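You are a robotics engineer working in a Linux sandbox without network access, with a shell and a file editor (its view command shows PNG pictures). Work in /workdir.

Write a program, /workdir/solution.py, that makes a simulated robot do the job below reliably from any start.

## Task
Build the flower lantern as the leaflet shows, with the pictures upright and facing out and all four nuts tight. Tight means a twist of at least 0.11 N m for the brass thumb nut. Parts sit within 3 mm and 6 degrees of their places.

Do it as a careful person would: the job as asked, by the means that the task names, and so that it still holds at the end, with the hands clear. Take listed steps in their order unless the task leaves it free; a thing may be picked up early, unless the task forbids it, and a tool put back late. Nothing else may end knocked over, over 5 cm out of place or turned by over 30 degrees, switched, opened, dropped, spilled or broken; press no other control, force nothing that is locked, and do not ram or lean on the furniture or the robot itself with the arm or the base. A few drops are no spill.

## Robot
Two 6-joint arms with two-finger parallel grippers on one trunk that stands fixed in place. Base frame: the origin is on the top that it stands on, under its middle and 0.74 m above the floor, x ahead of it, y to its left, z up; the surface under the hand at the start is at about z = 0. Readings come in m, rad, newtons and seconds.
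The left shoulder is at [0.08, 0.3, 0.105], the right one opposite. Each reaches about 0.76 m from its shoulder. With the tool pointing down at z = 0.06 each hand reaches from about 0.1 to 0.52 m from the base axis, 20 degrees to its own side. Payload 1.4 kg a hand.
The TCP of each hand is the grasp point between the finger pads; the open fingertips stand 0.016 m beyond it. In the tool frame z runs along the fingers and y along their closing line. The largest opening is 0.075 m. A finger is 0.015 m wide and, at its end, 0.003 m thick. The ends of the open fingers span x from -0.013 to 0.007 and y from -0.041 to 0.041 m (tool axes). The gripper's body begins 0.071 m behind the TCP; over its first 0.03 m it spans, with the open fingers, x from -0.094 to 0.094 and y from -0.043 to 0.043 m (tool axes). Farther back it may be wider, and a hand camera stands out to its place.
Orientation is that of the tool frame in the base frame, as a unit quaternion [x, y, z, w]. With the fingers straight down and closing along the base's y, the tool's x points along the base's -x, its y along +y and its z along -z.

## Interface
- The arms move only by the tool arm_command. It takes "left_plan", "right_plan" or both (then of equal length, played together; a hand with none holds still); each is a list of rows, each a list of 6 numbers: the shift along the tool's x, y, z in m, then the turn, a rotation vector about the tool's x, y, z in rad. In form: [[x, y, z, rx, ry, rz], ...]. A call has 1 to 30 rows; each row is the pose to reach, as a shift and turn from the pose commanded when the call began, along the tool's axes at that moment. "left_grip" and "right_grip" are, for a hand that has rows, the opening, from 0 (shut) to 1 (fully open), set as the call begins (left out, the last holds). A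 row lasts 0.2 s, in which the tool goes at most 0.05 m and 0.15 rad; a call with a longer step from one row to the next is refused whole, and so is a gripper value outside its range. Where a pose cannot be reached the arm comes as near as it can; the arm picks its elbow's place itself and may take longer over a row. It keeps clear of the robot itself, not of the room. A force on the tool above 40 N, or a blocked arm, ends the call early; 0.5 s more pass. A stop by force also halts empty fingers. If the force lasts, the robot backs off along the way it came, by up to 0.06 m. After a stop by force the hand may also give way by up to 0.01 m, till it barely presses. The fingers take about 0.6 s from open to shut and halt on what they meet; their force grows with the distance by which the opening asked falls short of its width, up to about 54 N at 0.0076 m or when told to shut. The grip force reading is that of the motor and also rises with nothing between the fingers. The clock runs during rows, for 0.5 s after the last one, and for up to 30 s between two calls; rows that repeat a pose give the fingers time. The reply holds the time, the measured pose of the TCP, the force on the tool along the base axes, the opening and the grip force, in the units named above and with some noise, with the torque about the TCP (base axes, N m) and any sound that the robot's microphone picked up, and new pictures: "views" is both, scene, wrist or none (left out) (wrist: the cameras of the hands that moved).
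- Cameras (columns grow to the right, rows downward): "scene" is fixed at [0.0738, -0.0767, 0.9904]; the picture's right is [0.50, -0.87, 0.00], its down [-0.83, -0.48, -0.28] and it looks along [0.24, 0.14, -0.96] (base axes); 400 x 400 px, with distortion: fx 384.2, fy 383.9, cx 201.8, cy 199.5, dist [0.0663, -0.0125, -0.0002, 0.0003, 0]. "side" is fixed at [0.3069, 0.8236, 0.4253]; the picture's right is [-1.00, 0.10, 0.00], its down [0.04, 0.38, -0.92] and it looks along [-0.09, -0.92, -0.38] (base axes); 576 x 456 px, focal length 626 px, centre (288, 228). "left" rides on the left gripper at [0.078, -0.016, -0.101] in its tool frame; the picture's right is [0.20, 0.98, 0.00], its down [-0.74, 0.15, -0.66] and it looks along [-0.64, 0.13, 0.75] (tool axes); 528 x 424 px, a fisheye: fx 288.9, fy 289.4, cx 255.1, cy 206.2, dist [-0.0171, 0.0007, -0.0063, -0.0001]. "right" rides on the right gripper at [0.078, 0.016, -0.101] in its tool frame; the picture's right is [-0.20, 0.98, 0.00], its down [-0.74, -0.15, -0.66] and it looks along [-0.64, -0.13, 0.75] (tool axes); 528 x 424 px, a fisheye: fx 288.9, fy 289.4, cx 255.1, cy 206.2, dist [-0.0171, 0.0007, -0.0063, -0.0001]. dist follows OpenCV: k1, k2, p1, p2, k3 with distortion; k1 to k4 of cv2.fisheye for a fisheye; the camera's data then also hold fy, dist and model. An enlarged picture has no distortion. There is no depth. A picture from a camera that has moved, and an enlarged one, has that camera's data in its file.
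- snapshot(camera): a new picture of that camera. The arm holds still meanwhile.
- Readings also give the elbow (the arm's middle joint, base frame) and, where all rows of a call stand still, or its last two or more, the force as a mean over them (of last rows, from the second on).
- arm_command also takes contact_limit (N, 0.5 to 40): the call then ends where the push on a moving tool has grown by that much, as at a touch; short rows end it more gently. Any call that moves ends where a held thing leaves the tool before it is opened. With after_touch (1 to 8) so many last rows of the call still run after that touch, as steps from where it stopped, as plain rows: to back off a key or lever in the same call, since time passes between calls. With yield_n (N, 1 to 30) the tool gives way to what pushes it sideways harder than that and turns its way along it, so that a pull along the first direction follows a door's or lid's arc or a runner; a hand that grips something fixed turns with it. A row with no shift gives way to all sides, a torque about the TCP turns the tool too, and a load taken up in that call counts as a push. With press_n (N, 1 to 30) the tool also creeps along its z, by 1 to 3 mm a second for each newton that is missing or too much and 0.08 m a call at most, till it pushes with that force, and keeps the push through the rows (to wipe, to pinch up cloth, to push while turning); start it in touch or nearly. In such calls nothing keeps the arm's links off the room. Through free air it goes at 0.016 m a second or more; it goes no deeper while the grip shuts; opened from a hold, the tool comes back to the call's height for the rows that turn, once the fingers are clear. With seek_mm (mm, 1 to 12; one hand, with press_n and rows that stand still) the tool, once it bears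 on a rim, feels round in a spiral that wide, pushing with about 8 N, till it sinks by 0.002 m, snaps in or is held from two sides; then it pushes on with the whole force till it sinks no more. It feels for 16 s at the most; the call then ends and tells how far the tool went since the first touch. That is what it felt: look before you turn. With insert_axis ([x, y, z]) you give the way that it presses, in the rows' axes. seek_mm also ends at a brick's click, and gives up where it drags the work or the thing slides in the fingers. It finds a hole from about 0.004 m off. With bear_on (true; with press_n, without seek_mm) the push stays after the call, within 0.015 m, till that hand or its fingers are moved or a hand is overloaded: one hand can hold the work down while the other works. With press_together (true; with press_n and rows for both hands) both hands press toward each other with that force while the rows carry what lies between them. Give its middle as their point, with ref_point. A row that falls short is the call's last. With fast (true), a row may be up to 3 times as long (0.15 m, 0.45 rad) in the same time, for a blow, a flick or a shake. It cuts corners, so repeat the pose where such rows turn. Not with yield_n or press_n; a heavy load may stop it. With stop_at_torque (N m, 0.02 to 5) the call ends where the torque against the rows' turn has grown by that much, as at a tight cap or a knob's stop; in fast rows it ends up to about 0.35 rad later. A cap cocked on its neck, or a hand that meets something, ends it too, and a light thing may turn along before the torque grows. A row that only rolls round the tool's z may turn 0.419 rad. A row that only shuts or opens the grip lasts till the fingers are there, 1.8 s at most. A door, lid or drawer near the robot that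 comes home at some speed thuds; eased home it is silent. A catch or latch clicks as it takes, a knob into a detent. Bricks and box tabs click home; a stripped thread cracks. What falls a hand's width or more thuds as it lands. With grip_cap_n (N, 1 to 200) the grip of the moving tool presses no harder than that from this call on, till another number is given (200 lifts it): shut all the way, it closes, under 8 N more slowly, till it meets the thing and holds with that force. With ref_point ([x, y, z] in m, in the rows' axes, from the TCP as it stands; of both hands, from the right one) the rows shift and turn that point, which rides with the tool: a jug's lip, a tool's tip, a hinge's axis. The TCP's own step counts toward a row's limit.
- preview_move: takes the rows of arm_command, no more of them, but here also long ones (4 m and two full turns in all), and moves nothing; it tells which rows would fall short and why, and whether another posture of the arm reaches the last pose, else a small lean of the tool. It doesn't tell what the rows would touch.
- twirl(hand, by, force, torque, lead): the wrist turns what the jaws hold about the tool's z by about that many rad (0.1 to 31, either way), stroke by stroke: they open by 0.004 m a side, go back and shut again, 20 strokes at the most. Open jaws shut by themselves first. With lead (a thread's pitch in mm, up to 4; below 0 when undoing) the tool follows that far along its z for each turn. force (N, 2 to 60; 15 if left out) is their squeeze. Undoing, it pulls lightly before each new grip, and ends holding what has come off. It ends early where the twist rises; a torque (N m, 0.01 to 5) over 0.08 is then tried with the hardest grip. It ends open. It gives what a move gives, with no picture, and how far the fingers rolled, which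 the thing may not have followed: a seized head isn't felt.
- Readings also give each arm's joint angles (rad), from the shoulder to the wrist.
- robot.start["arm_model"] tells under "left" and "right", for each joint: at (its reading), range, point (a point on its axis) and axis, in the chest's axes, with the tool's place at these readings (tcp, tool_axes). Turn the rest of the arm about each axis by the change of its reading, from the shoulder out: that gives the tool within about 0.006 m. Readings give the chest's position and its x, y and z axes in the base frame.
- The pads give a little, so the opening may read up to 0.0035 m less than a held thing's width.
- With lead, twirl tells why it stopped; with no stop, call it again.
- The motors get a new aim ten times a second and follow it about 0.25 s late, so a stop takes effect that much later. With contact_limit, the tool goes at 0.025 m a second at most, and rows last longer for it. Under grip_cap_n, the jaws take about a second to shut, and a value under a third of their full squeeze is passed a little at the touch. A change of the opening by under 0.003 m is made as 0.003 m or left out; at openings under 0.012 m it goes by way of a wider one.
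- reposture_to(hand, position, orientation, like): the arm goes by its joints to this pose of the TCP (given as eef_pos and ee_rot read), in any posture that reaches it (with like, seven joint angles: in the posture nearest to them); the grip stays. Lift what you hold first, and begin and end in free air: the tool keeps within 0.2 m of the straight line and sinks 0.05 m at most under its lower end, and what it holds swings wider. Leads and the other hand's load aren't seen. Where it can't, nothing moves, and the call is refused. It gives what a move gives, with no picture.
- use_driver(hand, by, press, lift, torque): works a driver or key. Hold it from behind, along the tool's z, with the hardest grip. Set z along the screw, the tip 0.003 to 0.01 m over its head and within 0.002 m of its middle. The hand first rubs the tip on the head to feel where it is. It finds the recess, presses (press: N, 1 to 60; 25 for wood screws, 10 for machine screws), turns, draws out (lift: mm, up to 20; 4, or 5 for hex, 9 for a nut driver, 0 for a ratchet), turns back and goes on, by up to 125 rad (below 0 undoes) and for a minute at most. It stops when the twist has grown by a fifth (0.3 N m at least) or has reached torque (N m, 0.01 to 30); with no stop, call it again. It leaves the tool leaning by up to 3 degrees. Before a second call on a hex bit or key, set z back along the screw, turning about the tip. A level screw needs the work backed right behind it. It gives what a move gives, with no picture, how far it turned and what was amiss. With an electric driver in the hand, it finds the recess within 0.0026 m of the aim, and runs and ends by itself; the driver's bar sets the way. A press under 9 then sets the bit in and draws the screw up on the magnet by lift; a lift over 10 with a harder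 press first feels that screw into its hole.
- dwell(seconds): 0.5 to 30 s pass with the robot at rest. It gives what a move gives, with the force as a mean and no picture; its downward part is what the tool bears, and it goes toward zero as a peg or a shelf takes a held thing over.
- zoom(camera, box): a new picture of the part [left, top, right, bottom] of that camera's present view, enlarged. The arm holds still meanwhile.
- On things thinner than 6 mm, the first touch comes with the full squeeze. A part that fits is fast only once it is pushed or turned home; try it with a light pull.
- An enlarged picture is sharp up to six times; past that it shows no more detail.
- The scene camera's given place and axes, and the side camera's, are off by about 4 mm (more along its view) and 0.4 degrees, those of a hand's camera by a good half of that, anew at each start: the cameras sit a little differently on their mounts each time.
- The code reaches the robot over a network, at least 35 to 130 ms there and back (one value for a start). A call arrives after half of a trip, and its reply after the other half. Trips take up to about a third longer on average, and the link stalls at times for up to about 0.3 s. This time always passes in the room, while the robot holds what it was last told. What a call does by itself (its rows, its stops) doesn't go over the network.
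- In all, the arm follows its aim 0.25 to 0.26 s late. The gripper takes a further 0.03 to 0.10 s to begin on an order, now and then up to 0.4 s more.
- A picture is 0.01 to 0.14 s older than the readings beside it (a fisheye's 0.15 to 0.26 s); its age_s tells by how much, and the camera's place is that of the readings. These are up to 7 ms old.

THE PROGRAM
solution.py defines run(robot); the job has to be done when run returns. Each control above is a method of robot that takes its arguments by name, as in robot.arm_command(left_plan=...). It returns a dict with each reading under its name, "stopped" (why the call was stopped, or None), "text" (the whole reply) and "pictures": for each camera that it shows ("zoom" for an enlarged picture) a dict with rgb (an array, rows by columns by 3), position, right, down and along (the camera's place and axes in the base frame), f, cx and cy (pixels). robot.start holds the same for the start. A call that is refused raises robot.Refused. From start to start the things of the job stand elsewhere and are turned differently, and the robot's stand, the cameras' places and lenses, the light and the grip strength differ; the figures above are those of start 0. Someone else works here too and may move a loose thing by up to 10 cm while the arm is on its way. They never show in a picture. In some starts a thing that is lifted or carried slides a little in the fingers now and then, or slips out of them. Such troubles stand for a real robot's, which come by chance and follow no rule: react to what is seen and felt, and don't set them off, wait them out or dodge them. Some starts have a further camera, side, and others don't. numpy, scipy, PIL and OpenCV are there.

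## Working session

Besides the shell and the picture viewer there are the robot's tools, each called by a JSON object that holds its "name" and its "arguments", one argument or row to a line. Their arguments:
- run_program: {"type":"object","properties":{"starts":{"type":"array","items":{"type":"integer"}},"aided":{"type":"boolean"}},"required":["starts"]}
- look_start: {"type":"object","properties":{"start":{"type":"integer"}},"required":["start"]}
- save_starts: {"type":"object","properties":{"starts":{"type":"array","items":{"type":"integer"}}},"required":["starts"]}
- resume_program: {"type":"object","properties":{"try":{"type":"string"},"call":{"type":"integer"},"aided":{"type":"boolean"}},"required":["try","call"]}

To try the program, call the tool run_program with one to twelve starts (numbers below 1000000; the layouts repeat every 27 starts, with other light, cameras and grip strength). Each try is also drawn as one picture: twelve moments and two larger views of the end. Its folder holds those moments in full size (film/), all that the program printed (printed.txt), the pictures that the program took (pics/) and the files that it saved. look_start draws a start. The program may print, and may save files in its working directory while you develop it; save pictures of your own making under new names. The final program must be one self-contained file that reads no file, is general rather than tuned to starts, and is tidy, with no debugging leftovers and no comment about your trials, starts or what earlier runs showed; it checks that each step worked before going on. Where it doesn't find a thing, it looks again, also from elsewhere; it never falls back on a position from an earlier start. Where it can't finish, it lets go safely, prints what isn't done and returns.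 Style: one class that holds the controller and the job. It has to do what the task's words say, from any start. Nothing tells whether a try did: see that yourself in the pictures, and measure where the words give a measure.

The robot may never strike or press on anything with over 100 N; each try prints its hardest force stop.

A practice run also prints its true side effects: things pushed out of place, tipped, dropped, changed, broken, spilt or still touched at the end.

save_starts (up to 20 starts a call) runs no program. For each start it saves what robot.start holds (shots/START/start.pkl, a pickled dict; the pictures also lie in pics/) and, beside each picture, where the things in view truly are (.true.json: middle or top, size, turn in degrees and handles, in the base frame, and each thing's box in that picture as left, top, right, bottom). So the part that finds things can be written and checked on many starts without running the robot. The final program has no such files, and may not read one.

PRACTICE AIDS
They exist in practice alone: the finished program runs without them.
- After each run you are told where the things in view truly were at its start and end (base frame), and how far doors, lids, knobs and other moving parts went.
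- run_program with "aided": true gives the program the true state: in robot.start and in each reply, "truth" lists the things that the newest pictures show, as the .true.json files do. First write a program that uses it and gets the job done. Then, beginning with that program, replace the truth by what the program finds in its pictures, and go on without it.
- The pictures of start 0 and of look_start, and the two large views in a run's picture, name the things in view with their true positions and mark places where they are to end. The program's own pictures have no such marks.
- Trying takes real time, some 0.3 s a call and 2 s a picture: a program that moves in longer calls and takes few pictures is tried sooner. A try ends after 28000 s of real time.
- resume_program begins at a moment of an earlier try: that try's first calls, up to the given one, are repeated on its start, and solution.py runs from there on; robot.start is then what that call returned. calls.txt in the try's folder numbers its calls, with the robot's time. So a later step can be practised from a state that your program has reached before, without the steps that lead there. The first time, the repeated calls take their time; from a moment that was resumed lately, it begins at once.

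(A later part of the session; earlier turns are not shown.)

```bash
cd /workdir/dev && wc -l p*.py && cat p0_head.py
```

```text
   415 p0_head.py
   238 p1_arm.py
   247 p2_see.py
   134 p3_look.py
   192 p4_plan.py
   347 p5_job.py
   173 p6_find.py
   112 p7_top.py
    29 pic.py
  1887 total
"""Builds the flower lantern: candle, posts, panels, top frame, nuts, roof.

The arms' readings are degrees off, so each hand camera is located on the grid of the cutting mat, and an
error model of each arm is learnt from that as the job goes on. Parts are located by fitting their edges in
enlarged pictures. All poses are 4 x 4 matrices in the base frame; a part's origin is the middle of its foot.
"""
import collections
import functools
import itertools
import time
from types import SimpleNamespace as Record

import cv2
import numpy as np
from scipy import ndimage
from scipy.sparse.csgraph import dijkstra
from scipy.spatial import ConvexHull, KDTree
from scipy.spatial.transform import Rotation

MM, DEG = 1e-3, np.pi / 180
X, Y, Z = np.eye(3)
HANDS = {"left": 1.0, "right": -1.0}

# The arm: shoulder, link lengths, joint ranges, and the gripper's offset from its roll axis.
FOOT, SHOULDER = np.array([0.06, 0.3, 0.105]), 0.02
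UPPER, FORE, BEND = 0.264, np.hypot(0.245, 0.06), np.arctan2(0.06, 0.245)
WRIST, TOOL = 0.074, np.array([0.044, 0.0, 0.1662])
Q_MIN = np.array([-2.583, -1.5359, 0.48, -1.5359, 0.0349, -2.0595])
Q_MAX = np.array([3.019, 2.0595, 3.0543, 1.5359, 3.1067, 2.0595])
LEVERS = np.array([0.45, 0.45, 0.35, 0.25, 0.2, 0.13])
FULL_OPENING, FINGER_END, ROOM = 0.075, 0.016, 0.012
STICTION, BACKLASH = np.array([4.0, 3.5, 4.0, 5.0, 4.0, 4.0]) * 1e-3, 0.05 * DEG
STIFFNESS = np.array([80.0, 80.0, 75.0, 12.0, 7.0, 5.0])

# An arm's error model, with the expected size of each term: the pose of its foot, each joint's offset, gain,
# backlash and passing play, the sag of the three pitch joints, and the pose of its camera on the mount.
FOOT_ERROR, OFFSET, GAIN, LASH, PLAY, SAG, MOUNT = [slice(a, b) for a, b in itertools.pairwise((0, 6, 12, 18, 24, 30, 33, 39))]
ERROR_SIZES = np.repeat([9 * MM, 0.8 * DEG, 1.8 * DEG, 0.007, 0.08 * DEG, 0.06 * DEG, 0.02, 2.5 * MM, 0.3 * DEG],
                        [3, 3, 6, 6, 6, 6, 3, 3, 3])
PARKED = np.array([-1.2, -0.5, 1.6, 1.4, np.pi / 2, 0.0])
Q_USUAL = np.array([0.0, 0.1, 1.5, 1.2, 1.57, 0.0])

# The mat, and the lines of its grid that are printed half a millimetre off the pitch.
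MAT_HALF, MAT_TOP, PITCH = np.array([0.14, 0.31]), 0.009, 0.02
LEAFLET_GAP, LEAFLET_LEAN, CLUTTER = 0.015, 30 * DEG, 0.08
ODD_LINES = ([-1, 6], [-14, -13, -1, 1, 3, 8, 13, 14])

# The kit.
BASE, PLATE, POCKET, POCKET_FLOOR, RECESS, RECESS_FLOOR = 0.13, 0.0219, 0.0192, 0.016, 0.0201, 0.0165
SPAN, ROD, THREAD, ROD_TOP = 0.09, 0.00235, 0.118, 0.135
POST, POST_H, GROOVE, CORE, BORE = 0.018, 0.102, 0.0044, 0.01, 0.003
PANEL, PANEL_T, PANEL_H, STAND_H = 0.079, 0.003, 0.095, 0.014
RACKS = {"panel leaning back in its stand": -3 * DEG, "panel leaning forward in its stand": 3 * DEG}
FRAME, FRAME_T, WINDOW, HOLE = 0.1201, 0.0079, 0.056, 0.00315
NUT, NUT_H, NUT_FLAT, NUT_CH, NUT_BORE, COLLAR, COLLAR_H = 0.0091, 0.014, 0.00795, 0.013, 0.0028, 0.0055, 0.004
NUT_MIDDLE, NUT_START, THREAD_PITCH = 0.0084, 0.005, 0.0008
CANDLE, CANDLE_H = 0.0191, 0.0412
ROOF, LIP, LIP_H, EAVES, KNOB, KNOB_FOOT, ROOF_H = 0.0657, 0.054, 0.006, 0.0096, 0.008, 0.029, 0.041


def turn(vector):
    return cv2.Rodrigues(np.array(vector, float))[0]


def pose(position=(0, 0, 0), rotation=None):
    matrix = np.eye(4)
    matrix[:3, 3] = position
    if rotation is not None:
        matrix[:3, :3] = turn(rotation) if np.ndim(rotation) == 1 else rotation
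    return matrix


def spin(axis, angles):
    """Turns about the x, y or z axis (0, 1, 2), one for each angle."""
    i, j = (axis + 1) % 3, (axis + 2) % 3
    matrix = np.tile(np.eye(4), (*np.shape(angles), 1, 1))
    matrix[..., i, i] = matrix[..., j, j] = np.cos(angles)
    matrix[..., j, i], matrix[..., i, j] = np.sin(angles), -np.sin(angles)
    return matrix


def leaning(position, heading, lean):
    """The tool with its fingers down, leaning toward a heading; its camera is then behind it."""
    return pose(position) @ spin(2, heading) @ spin(1, np.pi - lean)


def inverse(a):
    return np.linalg.inv(a)


def place(a, points):
    return np.asarray(points, float) @ a[:3, :3].T + a[:3, 3]


def nudge(a, step):
    """Shifts a pose and turns it about its own origin, both along the base axes."""
    return pose(a[:3, 3] + step[:3], turn(step[3:]) @ a[:3, :3])


def gap(a, b):
    """The step that nudges pose a onto pose b."""
    return np.r_[b[:3, 3] - a[:3, 3], Rotation.from_matrix(b[:3, :3] @ a[:3, :3].T).as_rotvec()]


def line(a, b, shift=0.01, angle=0.1):
    """The poses on the straight way from a to b, a left out, at most a shift and an angle apart."""
    step = gap(a, b)
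    count = int(max(np.linalg.norm(step[:3]) / shift, np.linalg.norm(step[3:]) / angle)) + 1
    return np.array([nudge(a, step * (i + 1) / count) for i in range(count)])


def unit(v):
    return v / (np.linalg.norm(v, axis=-1, keepdims=True) + 1e-12)


def wrap(angle, period=2 * np.pi):
    return (angle + period / 2) % period - period / 2


def yaw_of(a):
    return np.arctan2(a[1, 0] - a[0, 1], a[0, 0] + a[1, 1])


def tilt_of(a):
    return np.arccos(np.clip(a[2, 2], -1, 1))


def level(a):
    return pose(a[:3, 3], Z * yaw_of(a))


def spread(shift, angle, axes=None):
    """The covariance of a pose from standard deviations along and about the given axes."""
    axes = np.kron(np.eye(2), np.eye(3) if axes is None else axes[:3, :3])
    return axes @ np.diag(np.r_[np.ones(3) * shift, np.ones(3) * angle] ** 2) @ axes.T


def flat(shift, angle):
    """The covariance of the pose of something that stands level at a known height."""
    return spread([shift, shift, 0.15 * MM], [0.06 * DEG, 0.06 * DEG, angle])


def carried(cov, arm):
    """The covariance of a pose that rides, at the end of a lever arm, on a pose with the given covariance."""
    lever = np.eye(6)
    lever[:3, 3:] = np.cross(arm, np.eye(3))
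    return lever @ cov @ lever.T


def square(side, at=(0, 0), other=None):
    return np.array([[1, 1], [-1, 1], [-1, -1], [1, -1]]) * [side / 2, (other or side) / 2] + at


def circle(radius, at=(0, 0), count=24):
    angles = np.arange(count) * 2 * np.pi / count
    return np.c_[np.cos(angles), np.sin(angles)] * radius + at


def prism(polygon, z0, z1):
    return np.array([[*corner, z] for corner in polygon for z in (z0, z1)])


def solid(corners):
    """The planes of the convex hull of some corners."""
    return np.unique(ConvexHull(corners).equations.round(6), axis=0)


def dots(corners, spacing=0.005):
    """Points all over the convex hull of some corners."""
    points = []
    for a, b, c in corners[ConvexHull(corners).simplices]:
        a, b, c = min((a, b, c), (b, c, a), (c, a, b), key=lambda t: np.linalg.norm(t[1] - t[2]))
        u, v = [np.linspace(0, 1, int(np.linalg.norm(d) / spacing * 2) + 2) for d in (b - a, c - b)]
        points.append((a + u[:, None, None] * (b - a + v[:, None] * (c - b))).reshape(-1, 3))
    points = np.concatenate(points)
    points = points[np.argsort(-np.linalg.norm(points - corners.mean(0), axis=1))]
    return points[np.unique(np.round(points / spacing), axis=0, return_index=True)[1]]


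def body(bodies, **more):
    """A rigid body made of convex solids, each given by its corners."""
    return Record(corners=np.concatenate(bodies), solids=[solid(corners) for corners in bodies],
                  dots=np.concatenate([dots(corners) for corners in bodies]), **more)


def edge(a, b, face_a, face_b, rounding=0.0, spacing=0.004):
    """Samples of an edge between two faces: point, tangent, both normals and the rounding radius."""
    a, b = np.array(a, float), np.array(b, float)
    count = int(np.linalg.norm(b - a) / spacing + 0.37) + 1
    return [np.r_[a + (b - a) * (i + 0.5) / count, unit(b - a), face_a, face_b, rounding] for i in range(count)]


def rim(polygon, z, face=Z, wall=True, rounding=0.0, spacing=0.004):
    """The edges between a level face and a wall; where one of them is left out, they show with the other."""
    rows = []
    for a, b in zip(polygon, np.roll(polygon, -1, axis=0)):
        side = unit(np.cross([*(b - a), 0], Z))
        rows += edge([*a, z], [*b, z], side if face is None else face, side if wall else face, rounding, spacing)
    return rows


def block(polygon, z0, z1, rounding=0.0, spacing=0.004):
    """All edges of an upright prism."""
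    rows = rim(polygon, z1, Z, True, rounding, spacing) + rim(polygon, z0, -Z, True, rounding, spacing)
    for a, b, c in zip(np.roll(polygon, 1, axis=0), polygon, np.roll(polygon, -1, axis=0)):
        sides = unit(np.cross([[*(b - a), 0], [*(c - b), 0]], Z))
        rows += edge([*b, z0], [*b, z1], *sides, rounding, spacing)
    return rows


def barrel(radius, z0, z1, at=(0, 0), spacing=0.004):
    """The two outlines of an upright cylinder: its axis, rounded by its radius."""
    return [row for side in (1, -1) for row in edge([*at, z0], [*at, z1], 0 * Z, side * Z, radius, spacing)]


def kit_shapes():
    """For each kind of part: its edge samples and the convex solids that it fills."""
    rods = square(SPAN)
    base = block(square(BASE), 0, PLATE, 0.4 * MM, 0.008) + rim(circle(RECESS), PLATE, wall=False, spacing=1)
    for at in rods:
        base += rim(square(POCKET, at), PLATE, wall=False, spacing=0.006)
        base += barrel(ROD, THREAD + MM, ROD_TOP - 2 * MM, at, 0.002) + barrel(ROD, PLATE + 0.01, THREAD, at, 0.012)
        base += rim(circle(ROD - MM, at, 8), ROD_TOP, wall=False)

    post = rim(circle(BORE, count=12), POST_H, wall=False)
    far, near, core = POST / 2, GROOVE / 2, CORE / 2
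    for quarter in range(4):
        r = turn(Z * quarter * np.pi / 2)
        u, v = r[:, 0], r[:, 1]
        post += edge(far * (u + v), far * (u + v) + POST_H * Z, u, v, 0.5 * MM, 0.006)
        for side in (v, -v):
            lip, corner = far * u + near * side, far * (u + side)
            post += edge(lip, lip + POST_H * Z, u, u, 0.0, 0.01)
            post += edge(lip, corner, u, -Z, 0.5 * MM, 0.002)
            post += edge(lip + POST_H * Z, corner + POST_H * Z, u, Z, 0.5 * MM, 0.002)
            post += edge(lip + POST_H * Z, core * u + near * side + POST_H * Z, Z, Z, 0.0, 0.003)
        post += edge(core * u - near * v + POST_H * Z, core * u + near * v + POST_H * Z, Z, Z, 0.0, 0.003)

    frame = block(square(FRAME), 0, FRAME_T, 0.4 * MM, 0.006) + rim(square(WINDOW), FRAME_T, wall=False, spacing=0.006)
    for at in rods:
        frame += rim(circle(HOLE, at, 12), FRAME_T, wall=False)
    arm, width = (FRAME + WINDOW) / 4, (FRAME - WINDOW) / 2
    bars = [square(width, (s * arm, 0), FRAME) for s in (1, -1)] + [square(FRAME, (0, s * arm), width) for s in (1, -1)]

    nut = rim(circle(NUT_FLAT), NUT_H, wall=False) + rim(circle(NUT_BORE, count=16), NUT_H, wall=False)
    nut += rim(circle(NUT - 0.1 * MM), NUT_CH, None) + rim(circle(NUT), COLLAR_H, -Z)
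    nut += barrel(NUT + 0.1 * MM, COLLAR_H, NUT_CH, spacing=0.0015)
    nut += rim(circle(NUT_BORE, count=16), 0, -Z, wall=False) + rim(circle(COLLAR), 0, -Z) + rim(circle(COLLAR), 3 * MM, None)
    nut += barrel(COLLAR, 0, 3 * MM, spacing=0.001)

    candle = rim(circle(CANDLE, count=32), CANDLE_H, rounding=1.5 * MM) + rim(circle(CANDLE, count=32), 0, -Z, rounding=MM)
    candle += barrel(CANDLE, 0.003, CANDLE_H - 0.003, spacing=0.003)

    roof = rim(square(ROOF), EAVES, rounding=0.4 * MM) + rim(square(ROOF), LIP_H, -Z, rounding=0.4 * MM)
    roof += rim(circle(KNOB), ROOF_H, rounding=1.5 * MM) + barrel(KNOB, KNOB_FOOT + MM, ROOF_H - 2 * MM, spacing=0.0015)

    sheet = square(PANEL, other=PANEL_T)
    panel = block(sheet, 0, PANEL_H, 0.2 * MM)
    for end, (z, face) in itertools.product((1, -1), ((0, -Z), (PANEL_H, Z))):
        panel += edge([end * PANEL / 2, -MM, z], [end * PANEL / 2, MM, z], end * X, face, 0.2 * MM, 0.14 * MM)
    parts = dict(
        base=(base, [prism(square(BASE), 0, PLATE)] + [prism(circle(ROD, at, 6), PLATE, ROD_TOP) for at in rods]),
        post=(post, [prism(square(POST), 0, POST_H)]),
        panel=(panel, [prism(sheet, 0, PANEL_H)]),
        frame=(frame, [prism(bar, 0, FRAME_T) for bar in bars]),
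        nut=(nut, [prism(circle(NUT, count=12), COLLAR_H, NUT_H), prism(circle(COLLAR, count=8), 0, COLLAR_H)]),
        candle=(candle, [prism(circle(CANDLE, count=10), 0, CANDLE_H), prism(square(0.008), CANDLE_H, 0.061)]),
        roof=(roof, [np.r_[prism(square(ROOF), LIP_H, EAVES), prism(square(LIP), 0, MM), prism(square(0.02), 0.02, 0.023)],
                     prism(circle(KNOB, count=8), 0.023, ROOF_H)]))
    stand = square(0.09, other=0.022)
    parts["stand"] = (block(stand, 0, STAND_H), [prism(stand, 0, STAND_H)])
    for name, lean in RACKS.items():
        rows, tilt = np.array([row for row in panel if row[2] > STAND_H + MM]), spin(0, lean)[:3, :3].T
        rows[:, :12] = rows[:, :12] @ np.kron(np.eye(4), tilt)
        parts[name] = (parts["stand"][0] + list(rows), parts["stand"][1] + [prism(sheet, 0, PANEL_H) @ tilt])
    parts["peg"] = (barrel(0.002, 0, 0.01), [prism(circle(0.003, count=4), 0, 0.012)])
    rails = [square(0.008, (s * SPAN / 2, 0), 0.14) for s in (1, -1)]
    parts["rails"] = (rim(rails[0], 0.009) + rim(rails[1], 0.009), [prism(rail, 0, 0.0085) for rail in rails])
    return {kind: body(bodies, edges=np.array(rows)) for kind, (rows, bodies) in parts.items()}


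@functools.lru_cache(maxsize=None)
def gripper_shape(side, opening_mm):
    """The hand in its tool frame: the fingers' ends, their roots, rail, motors, camera and strut."""
    def slab(x0, x1, y0, y1, z):
        return [[x, y, z] for x in (x0, x1) for y in (y0, y1)]

    half, eye = opening_mm / 2, -18 * side
    ends = [slab(-5.5, 7, s * half, s * (half + 2.5), 16) + slab(-33, 7, s * half, s * (half + 6.5), -12) for s in (1, -1)]
    roots = [end[4:] + slab(-96, 8, s * (half + 1), s * (half + 24), -50) + slab(-96, 8, s * half, s * (half + 25), -69)
             for s, end in zip((1, -1), ends)]
    rest = [slab(-97, 8, -38, 38, -58) + slab(-97, 8, -43, 43, -72) + slab(-97, 8, -43, 43, -86),
            np.r_[prism(circle(31, (-44, 0), 8), -140, -86), slab(-93, -70, -25, 25, -108)],
            prism(circle(88, (-44, 0), 8), -230, -136),
            slab(70, 104, eye - 15, eye + 15, -112) + slab(86, 90, eye - 15, eye + 15, -129) + slab(84, 94, eye - 15, eye + 15, -95),
            slab(-14, -13, -6, 6, -117) + slab(-14, -13, -6, 6, -127) + slab(75, 76, eye - 5, eye + 5, -108) + slab(75, 76, eye - 5, eye + 5, -118)]
    bodies = [np.array(corners) * MM for corners in ends + roots + rest]
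    return Record(corners=np.concatenate(bodies), solids=[solid(corners) for corners in bodies])


SHAPES = kit_shapes()
MAT_SPOTS = np.array([[x, y, 0] for x in np.arange(-0.13, 0.135, 0.02) for y in np.arange(-0.29, 0.295, 0.02)])
TABLE_SPOTS = np.array([[x, y, 0] for x in np.arange(-0.35, 0.155, 0.02) for y in np.arange(-0.47, 0.475, 0.02)])
MAT_EDGES = np.array(rim(square(2 * MAT_HALF[0], other=2 * MAT_HALF[1]), 0, None, spacing=0.008))
POLE = dots(np.r_[prism(circle(0.05, (-0.005, 0), 8), 0, 0.05), prism(circle(0.03, (-0.08, 0), 8), 0.35, 0.4)], 0.015)


def resting(kind, tilt):
    """A part's pose when it is tilted about its y axis and rests on the level z = 0, its bulk over the origin."""
    corners = SHAPES[kind].corners
    at = spin(1, tilt) @ pose(-Z * (NUT_MIDDLE if kind == "nut" else corners[:, 2].mean()))
    return pose(-Z * place(at, corners)[:, 2].min()) @ at


def grasp(spot, heading, lean, lowest):
    """The tool's pose that pinches over a spot, with the lowest corner of its fingertips at a given height."""
    tool = leaning([*spot, 0], heading, lean) @ pose([0.001, 0, -0.011])
    return pose(Z * (lowest - place(tool, [[0.007, 0, FINGER_END], [-0.0055, 0, FINGER_END]])[:, 2].min())) @ tool


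def centred(in_hand, planned):
    """A thing's pose in the tool frame once the fingers have centred it and squared it up."""
    pivot = pose(Z * 0.005)
    return pivot @ nudge(np.eye(4), gap(np.eye(4), inverse(pivot) @ in_hand @ planned @ pivot) * [1, 0, 1, 0, 1, 0]) @ inverse(planned @ pivot)


def handling(width, force, symmetry, rise, gates, play, spots, headings, leans, best_lean, tips, rest=0.0, room=ROOM, aside=0.0):
    """How a kind of part is held and put in place.

    symmetry: how many turns leave it looking the same; rise: how far the fingers must rise to be clear of it;
    gates: the heights over its seat at which it enters something; play: how far off it may be there;
    rest: how high over its seat it comes to rest by itself; room: how much wider the fingers open to take it;
    aside: how far beside its way in it waits, clear of what it would hit if it had slid in the fingers.
    """
    options = list(itertools.product(spots, headings, leans, tips))
    return Record(width=width, force=force, turns=spin(2, np.arange(symmetry) * 2 * np.pi / symmetry),
                  rise=rise, gates=gates, play=play, drop=gates[0] + 0.012, rest=rest, gape=width + room, aside=aside,
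                  grasps=np.array([grasp(spot, heading * DEG, lean * DEG, tip) for spot, heading, lean, tip in options]),
                  costs=np.array([abs(lean - best_lean) / 20 + 0.3 * (spots.index(spot) > 0) + 0.3 * tips.index(tip)
                                  for spot, _, lean, tip in options]))


COUNTS = dict(base=1, candle=1, post=4, panel=4, frame=1, nut=4, roof=1)
MIDDLE, BAR = [(0, 0)], (FRAME + WINDOW) / 4
HANDLING = dict(
    candle=handling(2 * CANDLE, 20, 24, 0.05, [PLATE - RECESS_FLOOR], MM, MIDDLE, [0], range(0, 50, 5), 15, [0.022, 0.03]),
    post=handling(POST, 30, 4, 0.052, [ROD_TOP - POCKET_FLOOR, PLATE - POCKET_FLOOR], MM, MIDDLE, [0], range(5, 60, 5), 15, [0.06, 0.072]),
    panel=handling(PANEL_T, 40, 1, 0.04, [POCKET_FLOOR + POST_H - PLATE], 0.6 * MM,
                   MIDDLE + [(0.012, 0), (-0.012, 0)], [0, 180], range(-45, 60, 5), 15, [0.072, 0.06], room=0.022, aside=0.0125),
    frame=handling((FRAME - WINDOW) / 2, 50, 4, 0.03, [ROD_TOP - POCKET_FLOOR - POST_H], MM,
                   [(0, BAR)], [0, 180], range(0, 45, 5), 5, [-0.004]),
    nut=handling(2 * NUT, 25, 24, 0.03, [ROD_TOP - POCKET_FLOOR - POST_H - FRAME_T], 0.6 * MM,
                  MIDDLE, [0], range(-20, 50, 5), 10, [0.003], NUT_START),
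    roof=handling(2 * KNOB, 40, 4, 0.03, [LIP_H], MM, MIDDLE, range(0, 90, 15), range(0, 45, 5), 10, [0.027]))



def sign(layers, period, rest=np.eye(4), least=0.15):
    """What gives a thing away in one of its resting poses: its materials at some heights, and the turn that repeats it."""
    return Record(layers=layers, period=period, rest=rest, least=least)


# Colours as logarithms of their ratios to the mat's green: red over green, green over blue, and weighted brightness.
TINTS = dict(mat=(0, 0, 0), table=(0.38, -0.19, 0.07), slate=(0.39, -0.2, -0.07), cream=(0.43, 0.0, 0.07),
             beech=(0.58, 0.19, -0.01), walnut=(0.71, 0.07, -0.02), brass=(0.55, 0.6, -0.03),
             red=(1.15, -0.3, 0), blue=(0.45, -0.6, 0))
SIGNS = dict(
    base=[sign({0.02: "walnut"}, 90, least=0.03)],
    post=[sign(dict.fromkeys((0.025, 0.055, 0.085), "beech"), 1), sign({0.01: "beech"}, 180, resting("post", np.pi / 2), 0.25)],
    panel=[sign(dict.fromkeys((0.03, 0.06, 0.09), "cream"), 180)],
    frame=[sign({0.013: "walnut"}, 90, pose(Z * 0.009))],
    candle=[sign({0.012: "cream", 0.032: "cream"}, 1)],
    roof=[sign({0.008: "slate", 0.036: "brass"}, 90)],
    nut=[sign({0.008: "brass"}, 1)])
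RAILS = sign({0.005: "beech"}, 180, least=0.002)

# A thing counts as seen where this share of its edges is met; an arm is known after so many views of the grid.
SEEN, ANCHORS = 0.45, 7

# So many steps may be spent on getting one more part in place.
ATTEMPTS = 12

# A nut is tight from 0.11 N m. The twist felt at the wrist also holds the friction of wrist and thread.
TWIST_AIM, TWIST_ENOUGH = 0.235, 0.185
STROKE_STEPS = np.array([0.075, 0.075, 0.1, 0.14, 0.14, 0.39])


class Trouble(Exception):
    """A step that did not work out, and the thing, if any, that has to be searched for."""

    def __init__(self, what, lost=None):
        super().__init__(what)
        self.lost = lost


class LanternBuilder:
    """The controller of both arms, and the job."""

    def __init__(self, robot):
        self.robot, self.rng = robot, np.random.default_rng(0)
        self.things = [Record(kind=kind, shape=SHAPES[kind], pose=np.eye(4), state="lost", seat=None, twist=0.0)
                       for kind, count in COUNTS.items() for _ in range(count)]
        self.mat, self.base = None, self.things[0]
        self.views, self.unseen, self.ceiling = [], None, np.zeros((0, 3))
        self.stopped, self.working, self.steered = None, None, False
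        self.arms = {}
        for name, side in HANDS.items():
            lens = self.make_view(name, robot.start["pictures"][name])
            self.arms[name] = Record(name=name, side=side, lens=lens, q=None, lash=np.zeros(6), bias=np.zeros(6),
                                     error=np.zeros(len(ERROR_SIZES)), cov=np.diag(ERROR_SIZES ** 2),
                                     anchors=0, looks=0, green=None, held=None, in_hand=None, in_eye=None, width=FULL_OPENING)
        self.take_readings(robot.start)
        for arm in self.arms.values():
            arm.command, arm.mount = arm.read, inverse(arm.read) @ arm.lens.read
```

```bash
cd /workdir/dev && cat p1_arm.py
```

```text
    # ------------------------------------------------------------------ kinematics and the arms' errors

    @staticmethod
    def forward(arm, q):
        """The tool's poses for joint angles."""
        q, s = np.moveaxis(q, -1, 0), arm.side
        return (pose(FOOT * [1, s, 1]) @ spin(2, -s * q[0]) @ pose(X * SHOULDER) @ spin(1, q[1]) @ pose(Z * UPPER)
                @ spin(1, q[2] - BEND) @ pose(Z * FORE) @ spin(1, q[3] + BEND) @ pose(Z * WRIST)
                @ spin(0, -s * (q[4] - np.pi / 2)) @ spin(2, -s * q[5]) @ pose(TOOL))

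    @staticmethod
    def joints(arm, tools):
        """The joint angles for tool poses; beyond the arm's reach, the elbow's is out of range."""
        s = arm.side
        x, y, z = np.moveaxis(tools[..., :3, 3] - tools[..., :3, :3] @ TOOL - FOOT * [1, s, 1], -1, 0)
        swing = np.arctan2(y, x)
        rest = spin(2, -swing) @ tools
        pitch, sway = np.arctan2(rest[..., 0, 2], rest[..., 2, 2]) % (2 * np.pi), -np.arcsin(np.clip(rest[..., 1, 2], -1, 1))
        rest = spin(0, -sway) @ spin(1, -pitch) @ rest
        out, up = np.hypot(x, y) - SHOULDER - WRIST * np.sin(pitch), z - WRIST * np.cos(pitch)
        elbow = np.arccos(np.clip((out ** 2 + up ** 2 - UPPER ** 2 - FORE ** 2) / (2 * UPPER * FORE), -1, 1))
        shoulder = np.arctan2(out, up) - np.arctan2(FORE * np.sin(elbow), UPPER + FORE * np.cos(elbow))
        elbow = elbow + BEND
        return np.stack([-s * swing, shoulder, elbow, pitch - shoulder - elbow, np.pi / 2 - s * sway,
                         -s * np.arctan2(rest[..., 1, 0], rest[..., 0, 0])], -1)

    @staticmethod
    def slack(q):
        return np.minimum(q - Q_MIN, Q_MAX - q).min(-1)

    @staticmethod
    def joint_error(arm, q, error):
        pitches = np.cumsum(q[..., 1:4], -1) - [0, BEND, 0]
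        levers = np.cumsum((np.sin(pitches) * [UPPER, FORE, 0.15])[..., ::-1], -1)[..., ::-1]
        total = error[OFFSET] + error[GAIN] * (q - Q_USUAL) + error[LASH] * arm.lash + error[PLAY]
        total[..., 1:4] += error[SAG] * (levers - [0.3, 0.27, 0.03])
        return total

    @staticmethod
    def foot_error(arm, error):
        foot = FOOT * [1, arm.side, 1]
        return pose(foot + error[FOOT_ERROR][:3], error[FOOT_ERROR][3:]) @ pose(-foot)

    def tool(self, arm, q=None, error=None):
        """Where the tool truly is, now or at other readings."""
        q, error = arm.q if q is None else q, arm.error if error is None else error
        return self.foot_error(arm, error) @ self.forward(arm, q + self.joint_error(arm, q, error))

    def eye(self, arm, error=None):
        """Where a hand's camera truly is."""
        error = arm.error if error is None else error
        return self.tool(arm, error=error) @ arm.mount @ pose(error[MOUNT][:3], error[MOUNT][3:])

    def aim(self, arm, tools):
        """The readings at which the tool truly has these poses."""
        q = self.joints(arm, inverse(self.foot_error(arm, arm.error)) @ tools)
        return q - self.joint_error(arm, q - self.joint_error(arm, q, arm.error), arm.error)

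    def eye_slope(self, arm):
        eye = self.eye(arm)
        return np.array([gap(eye, self.eye(arm, arm.error + step)) for step in 1e-5 * np.eye(len(arm.error))]).T / 1e-5

    def eye_cov(self, arm):
        slope = self.eye_slope(arm)
        return slope @ arm.cov @ slope.T

    def learn(self, arm, eye, information):
        """Updates an arm's error model with a measured pose of its camera (an iterated Kalman step)."""
        before, noise = arm.error, inverse(information + np.eye(6)) + spread(0.05 * MM, 0.02 * DEG)
        for _ in range(2):
            slope = self.eye_slope(arm)
            gain = arm.cov @ slope.T @ inverse(slope @ arm.cov @ slope.T + noise)
            arm.error = before + gain @ (gap(self.eye(arm), eye) + slope @ (arm.error - before))
        cov = arm.cov - gain @ slope @ arm.cov
        arm.cov = (cov + cov.T) / 2

    def set_reading(self, arm, read):
        """Takes a new reading of the tool; the joints' play is forgotten as they move."""
        arm.read, q = read, self.joints(arm, read)
        if arm.q is not None:
            keep = np.ones(len(arm.error))
            keep[PLAY] = np.exp(-np.maximum(abs(q - arm.q) - 0.001, 0) / 0.15 - 0.002)
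            arm.error = arm.error * keep
            arm.cov = arm.cov * np.outer(keep, keep) + np.diag((1 - keep ** 2) * ERROR_SIZES ** 2)
            arm.lash = np.clip(arm.lash + (q - arm.q) / np.maximum(-arm.error[LASH], BACKLASH), -1, 1)
        arm.q = q

    # ------------------------------------------------------------------ moving

    def take_readings(self, reply):
        self.stopped = reply.get("stopped")
        for name, arm in self.arms.items():
            self.set_reading(arm, pose(reply[name + "_eef_pos"], Rotation.from_quat(reply[name + "_ee_rot"]).as_matrix()))
            arm.opening, arm.force, arm.torque = (np.array(reply[f"{name}_{key}"]) for key in ("opening", "contact_force", "torque"))

    def send(self, arm, reads, width=None, **options):
        """Commands a row of poses, given as readings. Returns whether the robot went through with them."""
        if width is not None:
            arm.width = min(width, FULL_OPENING)
            options[arm.name + "_grip"] = arm.width / FULL_OPENING
        for first in range(0, len(reads), 30):
            steps = inverse(arm.command) @ reads[first:first + 30]
            rows = np.c_[steps[:, :3, 3], Rotation.from_matrix(steps[:, :3, :3]).as_rotvec()]
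            self.take_readings(self.robot.arm_command(**{arm.name + "_plan": rows.tolist()}, **options))
            if self.stopped:
                arm.command, arm.bias = arm.read, np.zeros(6)
                return False
            arm.command = reads[first:first + 30][-1]
        return True

    def follow(self, arm, corners, stride=0.045, hold=1, **options):
        """Moves along straight lines between joint angles, in rows no longer than a stride."""
        path, most = [self.joints(arm, arm.command)], 0.435 if options.get("fast") else 0.135
        for corner in corners:
            count = 1
            while True:
                leg = np.linspace(path[-1], corner, count + 1)
                reads = self.forward(arm, leg)
                turns = Rotation.from_matrix(reads[:-1, :3, :3].transpose(0, 2, 1) @ reads[1:, :3, :3]).magnitude()
                longest = max(np.linalg.norm(np.diff(reads[:, :3, 3], axis=0), axis=1).max() / stride, turns.max() / most)
                if longest <= 1:
                    break
                count = max(count + 1, int(count * longest))
            path += list(leg[1:])
        return self.send(arm, self.forward(arm, np.array(path[1:] + path[-1:] * hold)), **options)

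    def glide(self, arm, *targets, stride=0.015, lead=1.0, **options):
        """Moves the tool along straight lines, leading each joint by what its backlash and friction hold back."""
        stops = [self.tool(arm), *targets]
        path = self.aim(arm, np.concatenate([line(a, b, stride, 0.11) for a, b in itertools.pairwise(stops)]))
        if self.slack(path).min() < -0.004:
            raise Trouble("a pose is out of reach")
        way = np.tanh((np.diff(np.r_[[arm.q], path], axis=0) * (len(path) / 0.0015)) ** 3)
        arm.goal = path[-1] + (arm.lash - way[-1]) * arm.error[LASH]
        path += (arm.lash - way) * arm.error[LASH] + lead * STICTION * way + arm.bias
        return self.follow(arm, np.clip(path, Q_MIN, Q_MAX), **options)

    def settle(self, arm, target, within, points=((0, 0, 0),), axes=np.eye(4), tries=10):
        """Repeats a move till some points of the tool frame are in place, within a length along each axis.

        Returns whether they came near, and were not held up by something.
        """
        def miss():
            return np.linalg.norm((place(self.tool(arm), points) - place(target, points)) @ axes[:3, :3] / within, axis=1).max()

        bias = arm.bias
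        for attempt in range(tries):
            if miss() < 1 + attempt / tries:
                return True
            self.glide(arm, target, lead=0.6, hold=0)
            arm.bias = np.clip(arm.bias + 0.3 * np.clip(arm.goal - arm.q, -0.005, 0.005), -0.02, 0.02)
        if miss() > 3:
            arm.bias = bias
        return miss() <= 3

    def grip(self, arm, width, force=200, rows=2):
        """Opens or shuts the fingers where they are."""
        self.send(arm, np.array([arm.command] * rows), width, grip_cap_n=force)

    # ------------------------------------------------------------------ keeping clear

    def floor(self, points):
        """The height of the mat, or of the bare top, under some points."""
        return MAT_TOP * (abs(place(inverse(self.mat), points)[..., :2]) < MAT_HALF).all(-1)

    def obstacles(self, skip=()):
        """Points on everything that stands in the way."""
        clouds = [place(thing.pose, thing.shape.dots) for thing in self.things
                  if thing.state not in ("held", "lost") and not any(thing is other for other in skip)]
        return np.concatenate(clouds + [POLE, self.ceiling])

    def clearance(self, parts, cloud, floor=True):
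        """The least distance of shapes, each at a row of poses, from a cloud of points, the floor and the leaflet."""
        least = 0.03
        for shape, poses in parts:
            corners = shape.corners @ poses[:, :3, :3].transpose(0, 2, 1) + poses[:, None, :3, 3]
            on_mat = place(inverse(self.mat), corners)
            over = (abs(on_mat[..., :2]) < MAT_HALF + 0.003).all(-1)
            leaflet = (MAT_HALF[0] + LEAFLET_GAP - on_mat[..., 0]) * np.cos(LEAFLET_LEAN) + corners[..., 2] * np.sin(LEAFLET_LEAN)
            least = min(least, leaflet.min(), (corners[..., 2] - over * MAT_TOP).min() + (0.002 if floor else 0.03))
            for at, low, high in zip(poses, corners.min(1) - least, corners.max(1) + least):
                near = cloud[((cloud > low) & (cloud < high)).all(1)]
                if len(near):
                    local = np.c_[(near - at[:3, 3]) @ at[:3, :3], np.ones(len(near))].T
                    least = min(least, *((planes @ local).max(0).min() for planes in shape.solids))
                if least < 0:
                    return least
        return least

    def hand_clearance(self, arm, tools, cloud, width=None):
        """The clearance of a hand at a row of poses, with what it holds unless another opening is given."""
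        parts = [(gripper_shape(arm.side, round((arm.opening if width is None else width) / MM)), tools)]
        if arm.held and width is None:
            parts.append((arm.held.shape, tools @ arm.in_hand))
        return self.clearance(parts, cloud)

    def route(self, arm, goal, width):
        """The corners of the shortest way to some joint angles through a roadmap, keeping clear of everything."""
        ends, cloud = np.array([arm.q, goal]), self.obstacles()
        heights = np.array([0.02, 0.04, 0.07, 0.1, 0.14, 0.2])
        raised = self.aim(arm, np.concatenate([pose(Z * height) @ self.tool(arm, ends) for height in heights]))
        swung = np.concatenate([ends - np.eye(6)[1] * height / 0.33 for height in heights])
        scattered = np.repeat(swung, 8, axis=0) + self.rng.normal(size=(8 * len(swung), 6)) * [0.12, 0.1, 0.15, 0.2, 0.15, 0.2]
        between = np.r_[raised, swung, scattered]
        between = np.r_[ends, between[self.slack(between) > 0.01]]
        room = np.array([self.hand_clearance(arm, self.tool(arm, q)[None], cloud, width) for q in between])
        for margin in (0.014, 0.005):
            nodes = between[np.r_[True, True, room[2:] > margin]]
            enough = np.r_[np.minimum(room[:2] - 0.001, margin), np.full(len(nodes) - 2, margin)]
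            lengths, free = np.linalg.norm((nodes[:, None] - nodes) * LEVERS, axis=2) + 0.02, set()

            def is_free(i, j):
                tools = self.tool(arm, np.linspace(nodes[i], nodes[j], int(lengths[i, j] / 0.008)))
                return all(self.hand_clearance(arm, tools[k::6], cloud, width) >= min(enough[i], enough[j])
                           for k in (3, 0, 5, 2, 4, 1) if k < len(tools))

            for _ in range(400):
                before, way = dijkstra(lengths, indices=1, return_predecessors=True)[1], [0]
                if before[0] < 0:
                    break
                while way[-1] != 1:
                    way.append(before[way[-1]])
                for i, j in itertools.pairwise(way):
                    if (i, j) not in free and not is_free(i, j):
                        lengths[i, j] = lengths[j, i] = 0
                        break
                    free.add((i, j))
                else:
                    return nodes[way[1:]]
        raise Trouble(f"the {arm.name} hand finds no free way")

    def travel(self, arm, target, width=None):
        """Goes to a pose round everything that stands in the way."""
        goal = self.aim(arm, target)
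        if self.slack(goal) < 0:
            raise Trouble("a pose is out of reach")
        if not self.follow(arm, self.route(arm, goal, width) + arm.bias, width=width):
            raise Trouble(f"the {arm.name} hand was stopped on its way")
```

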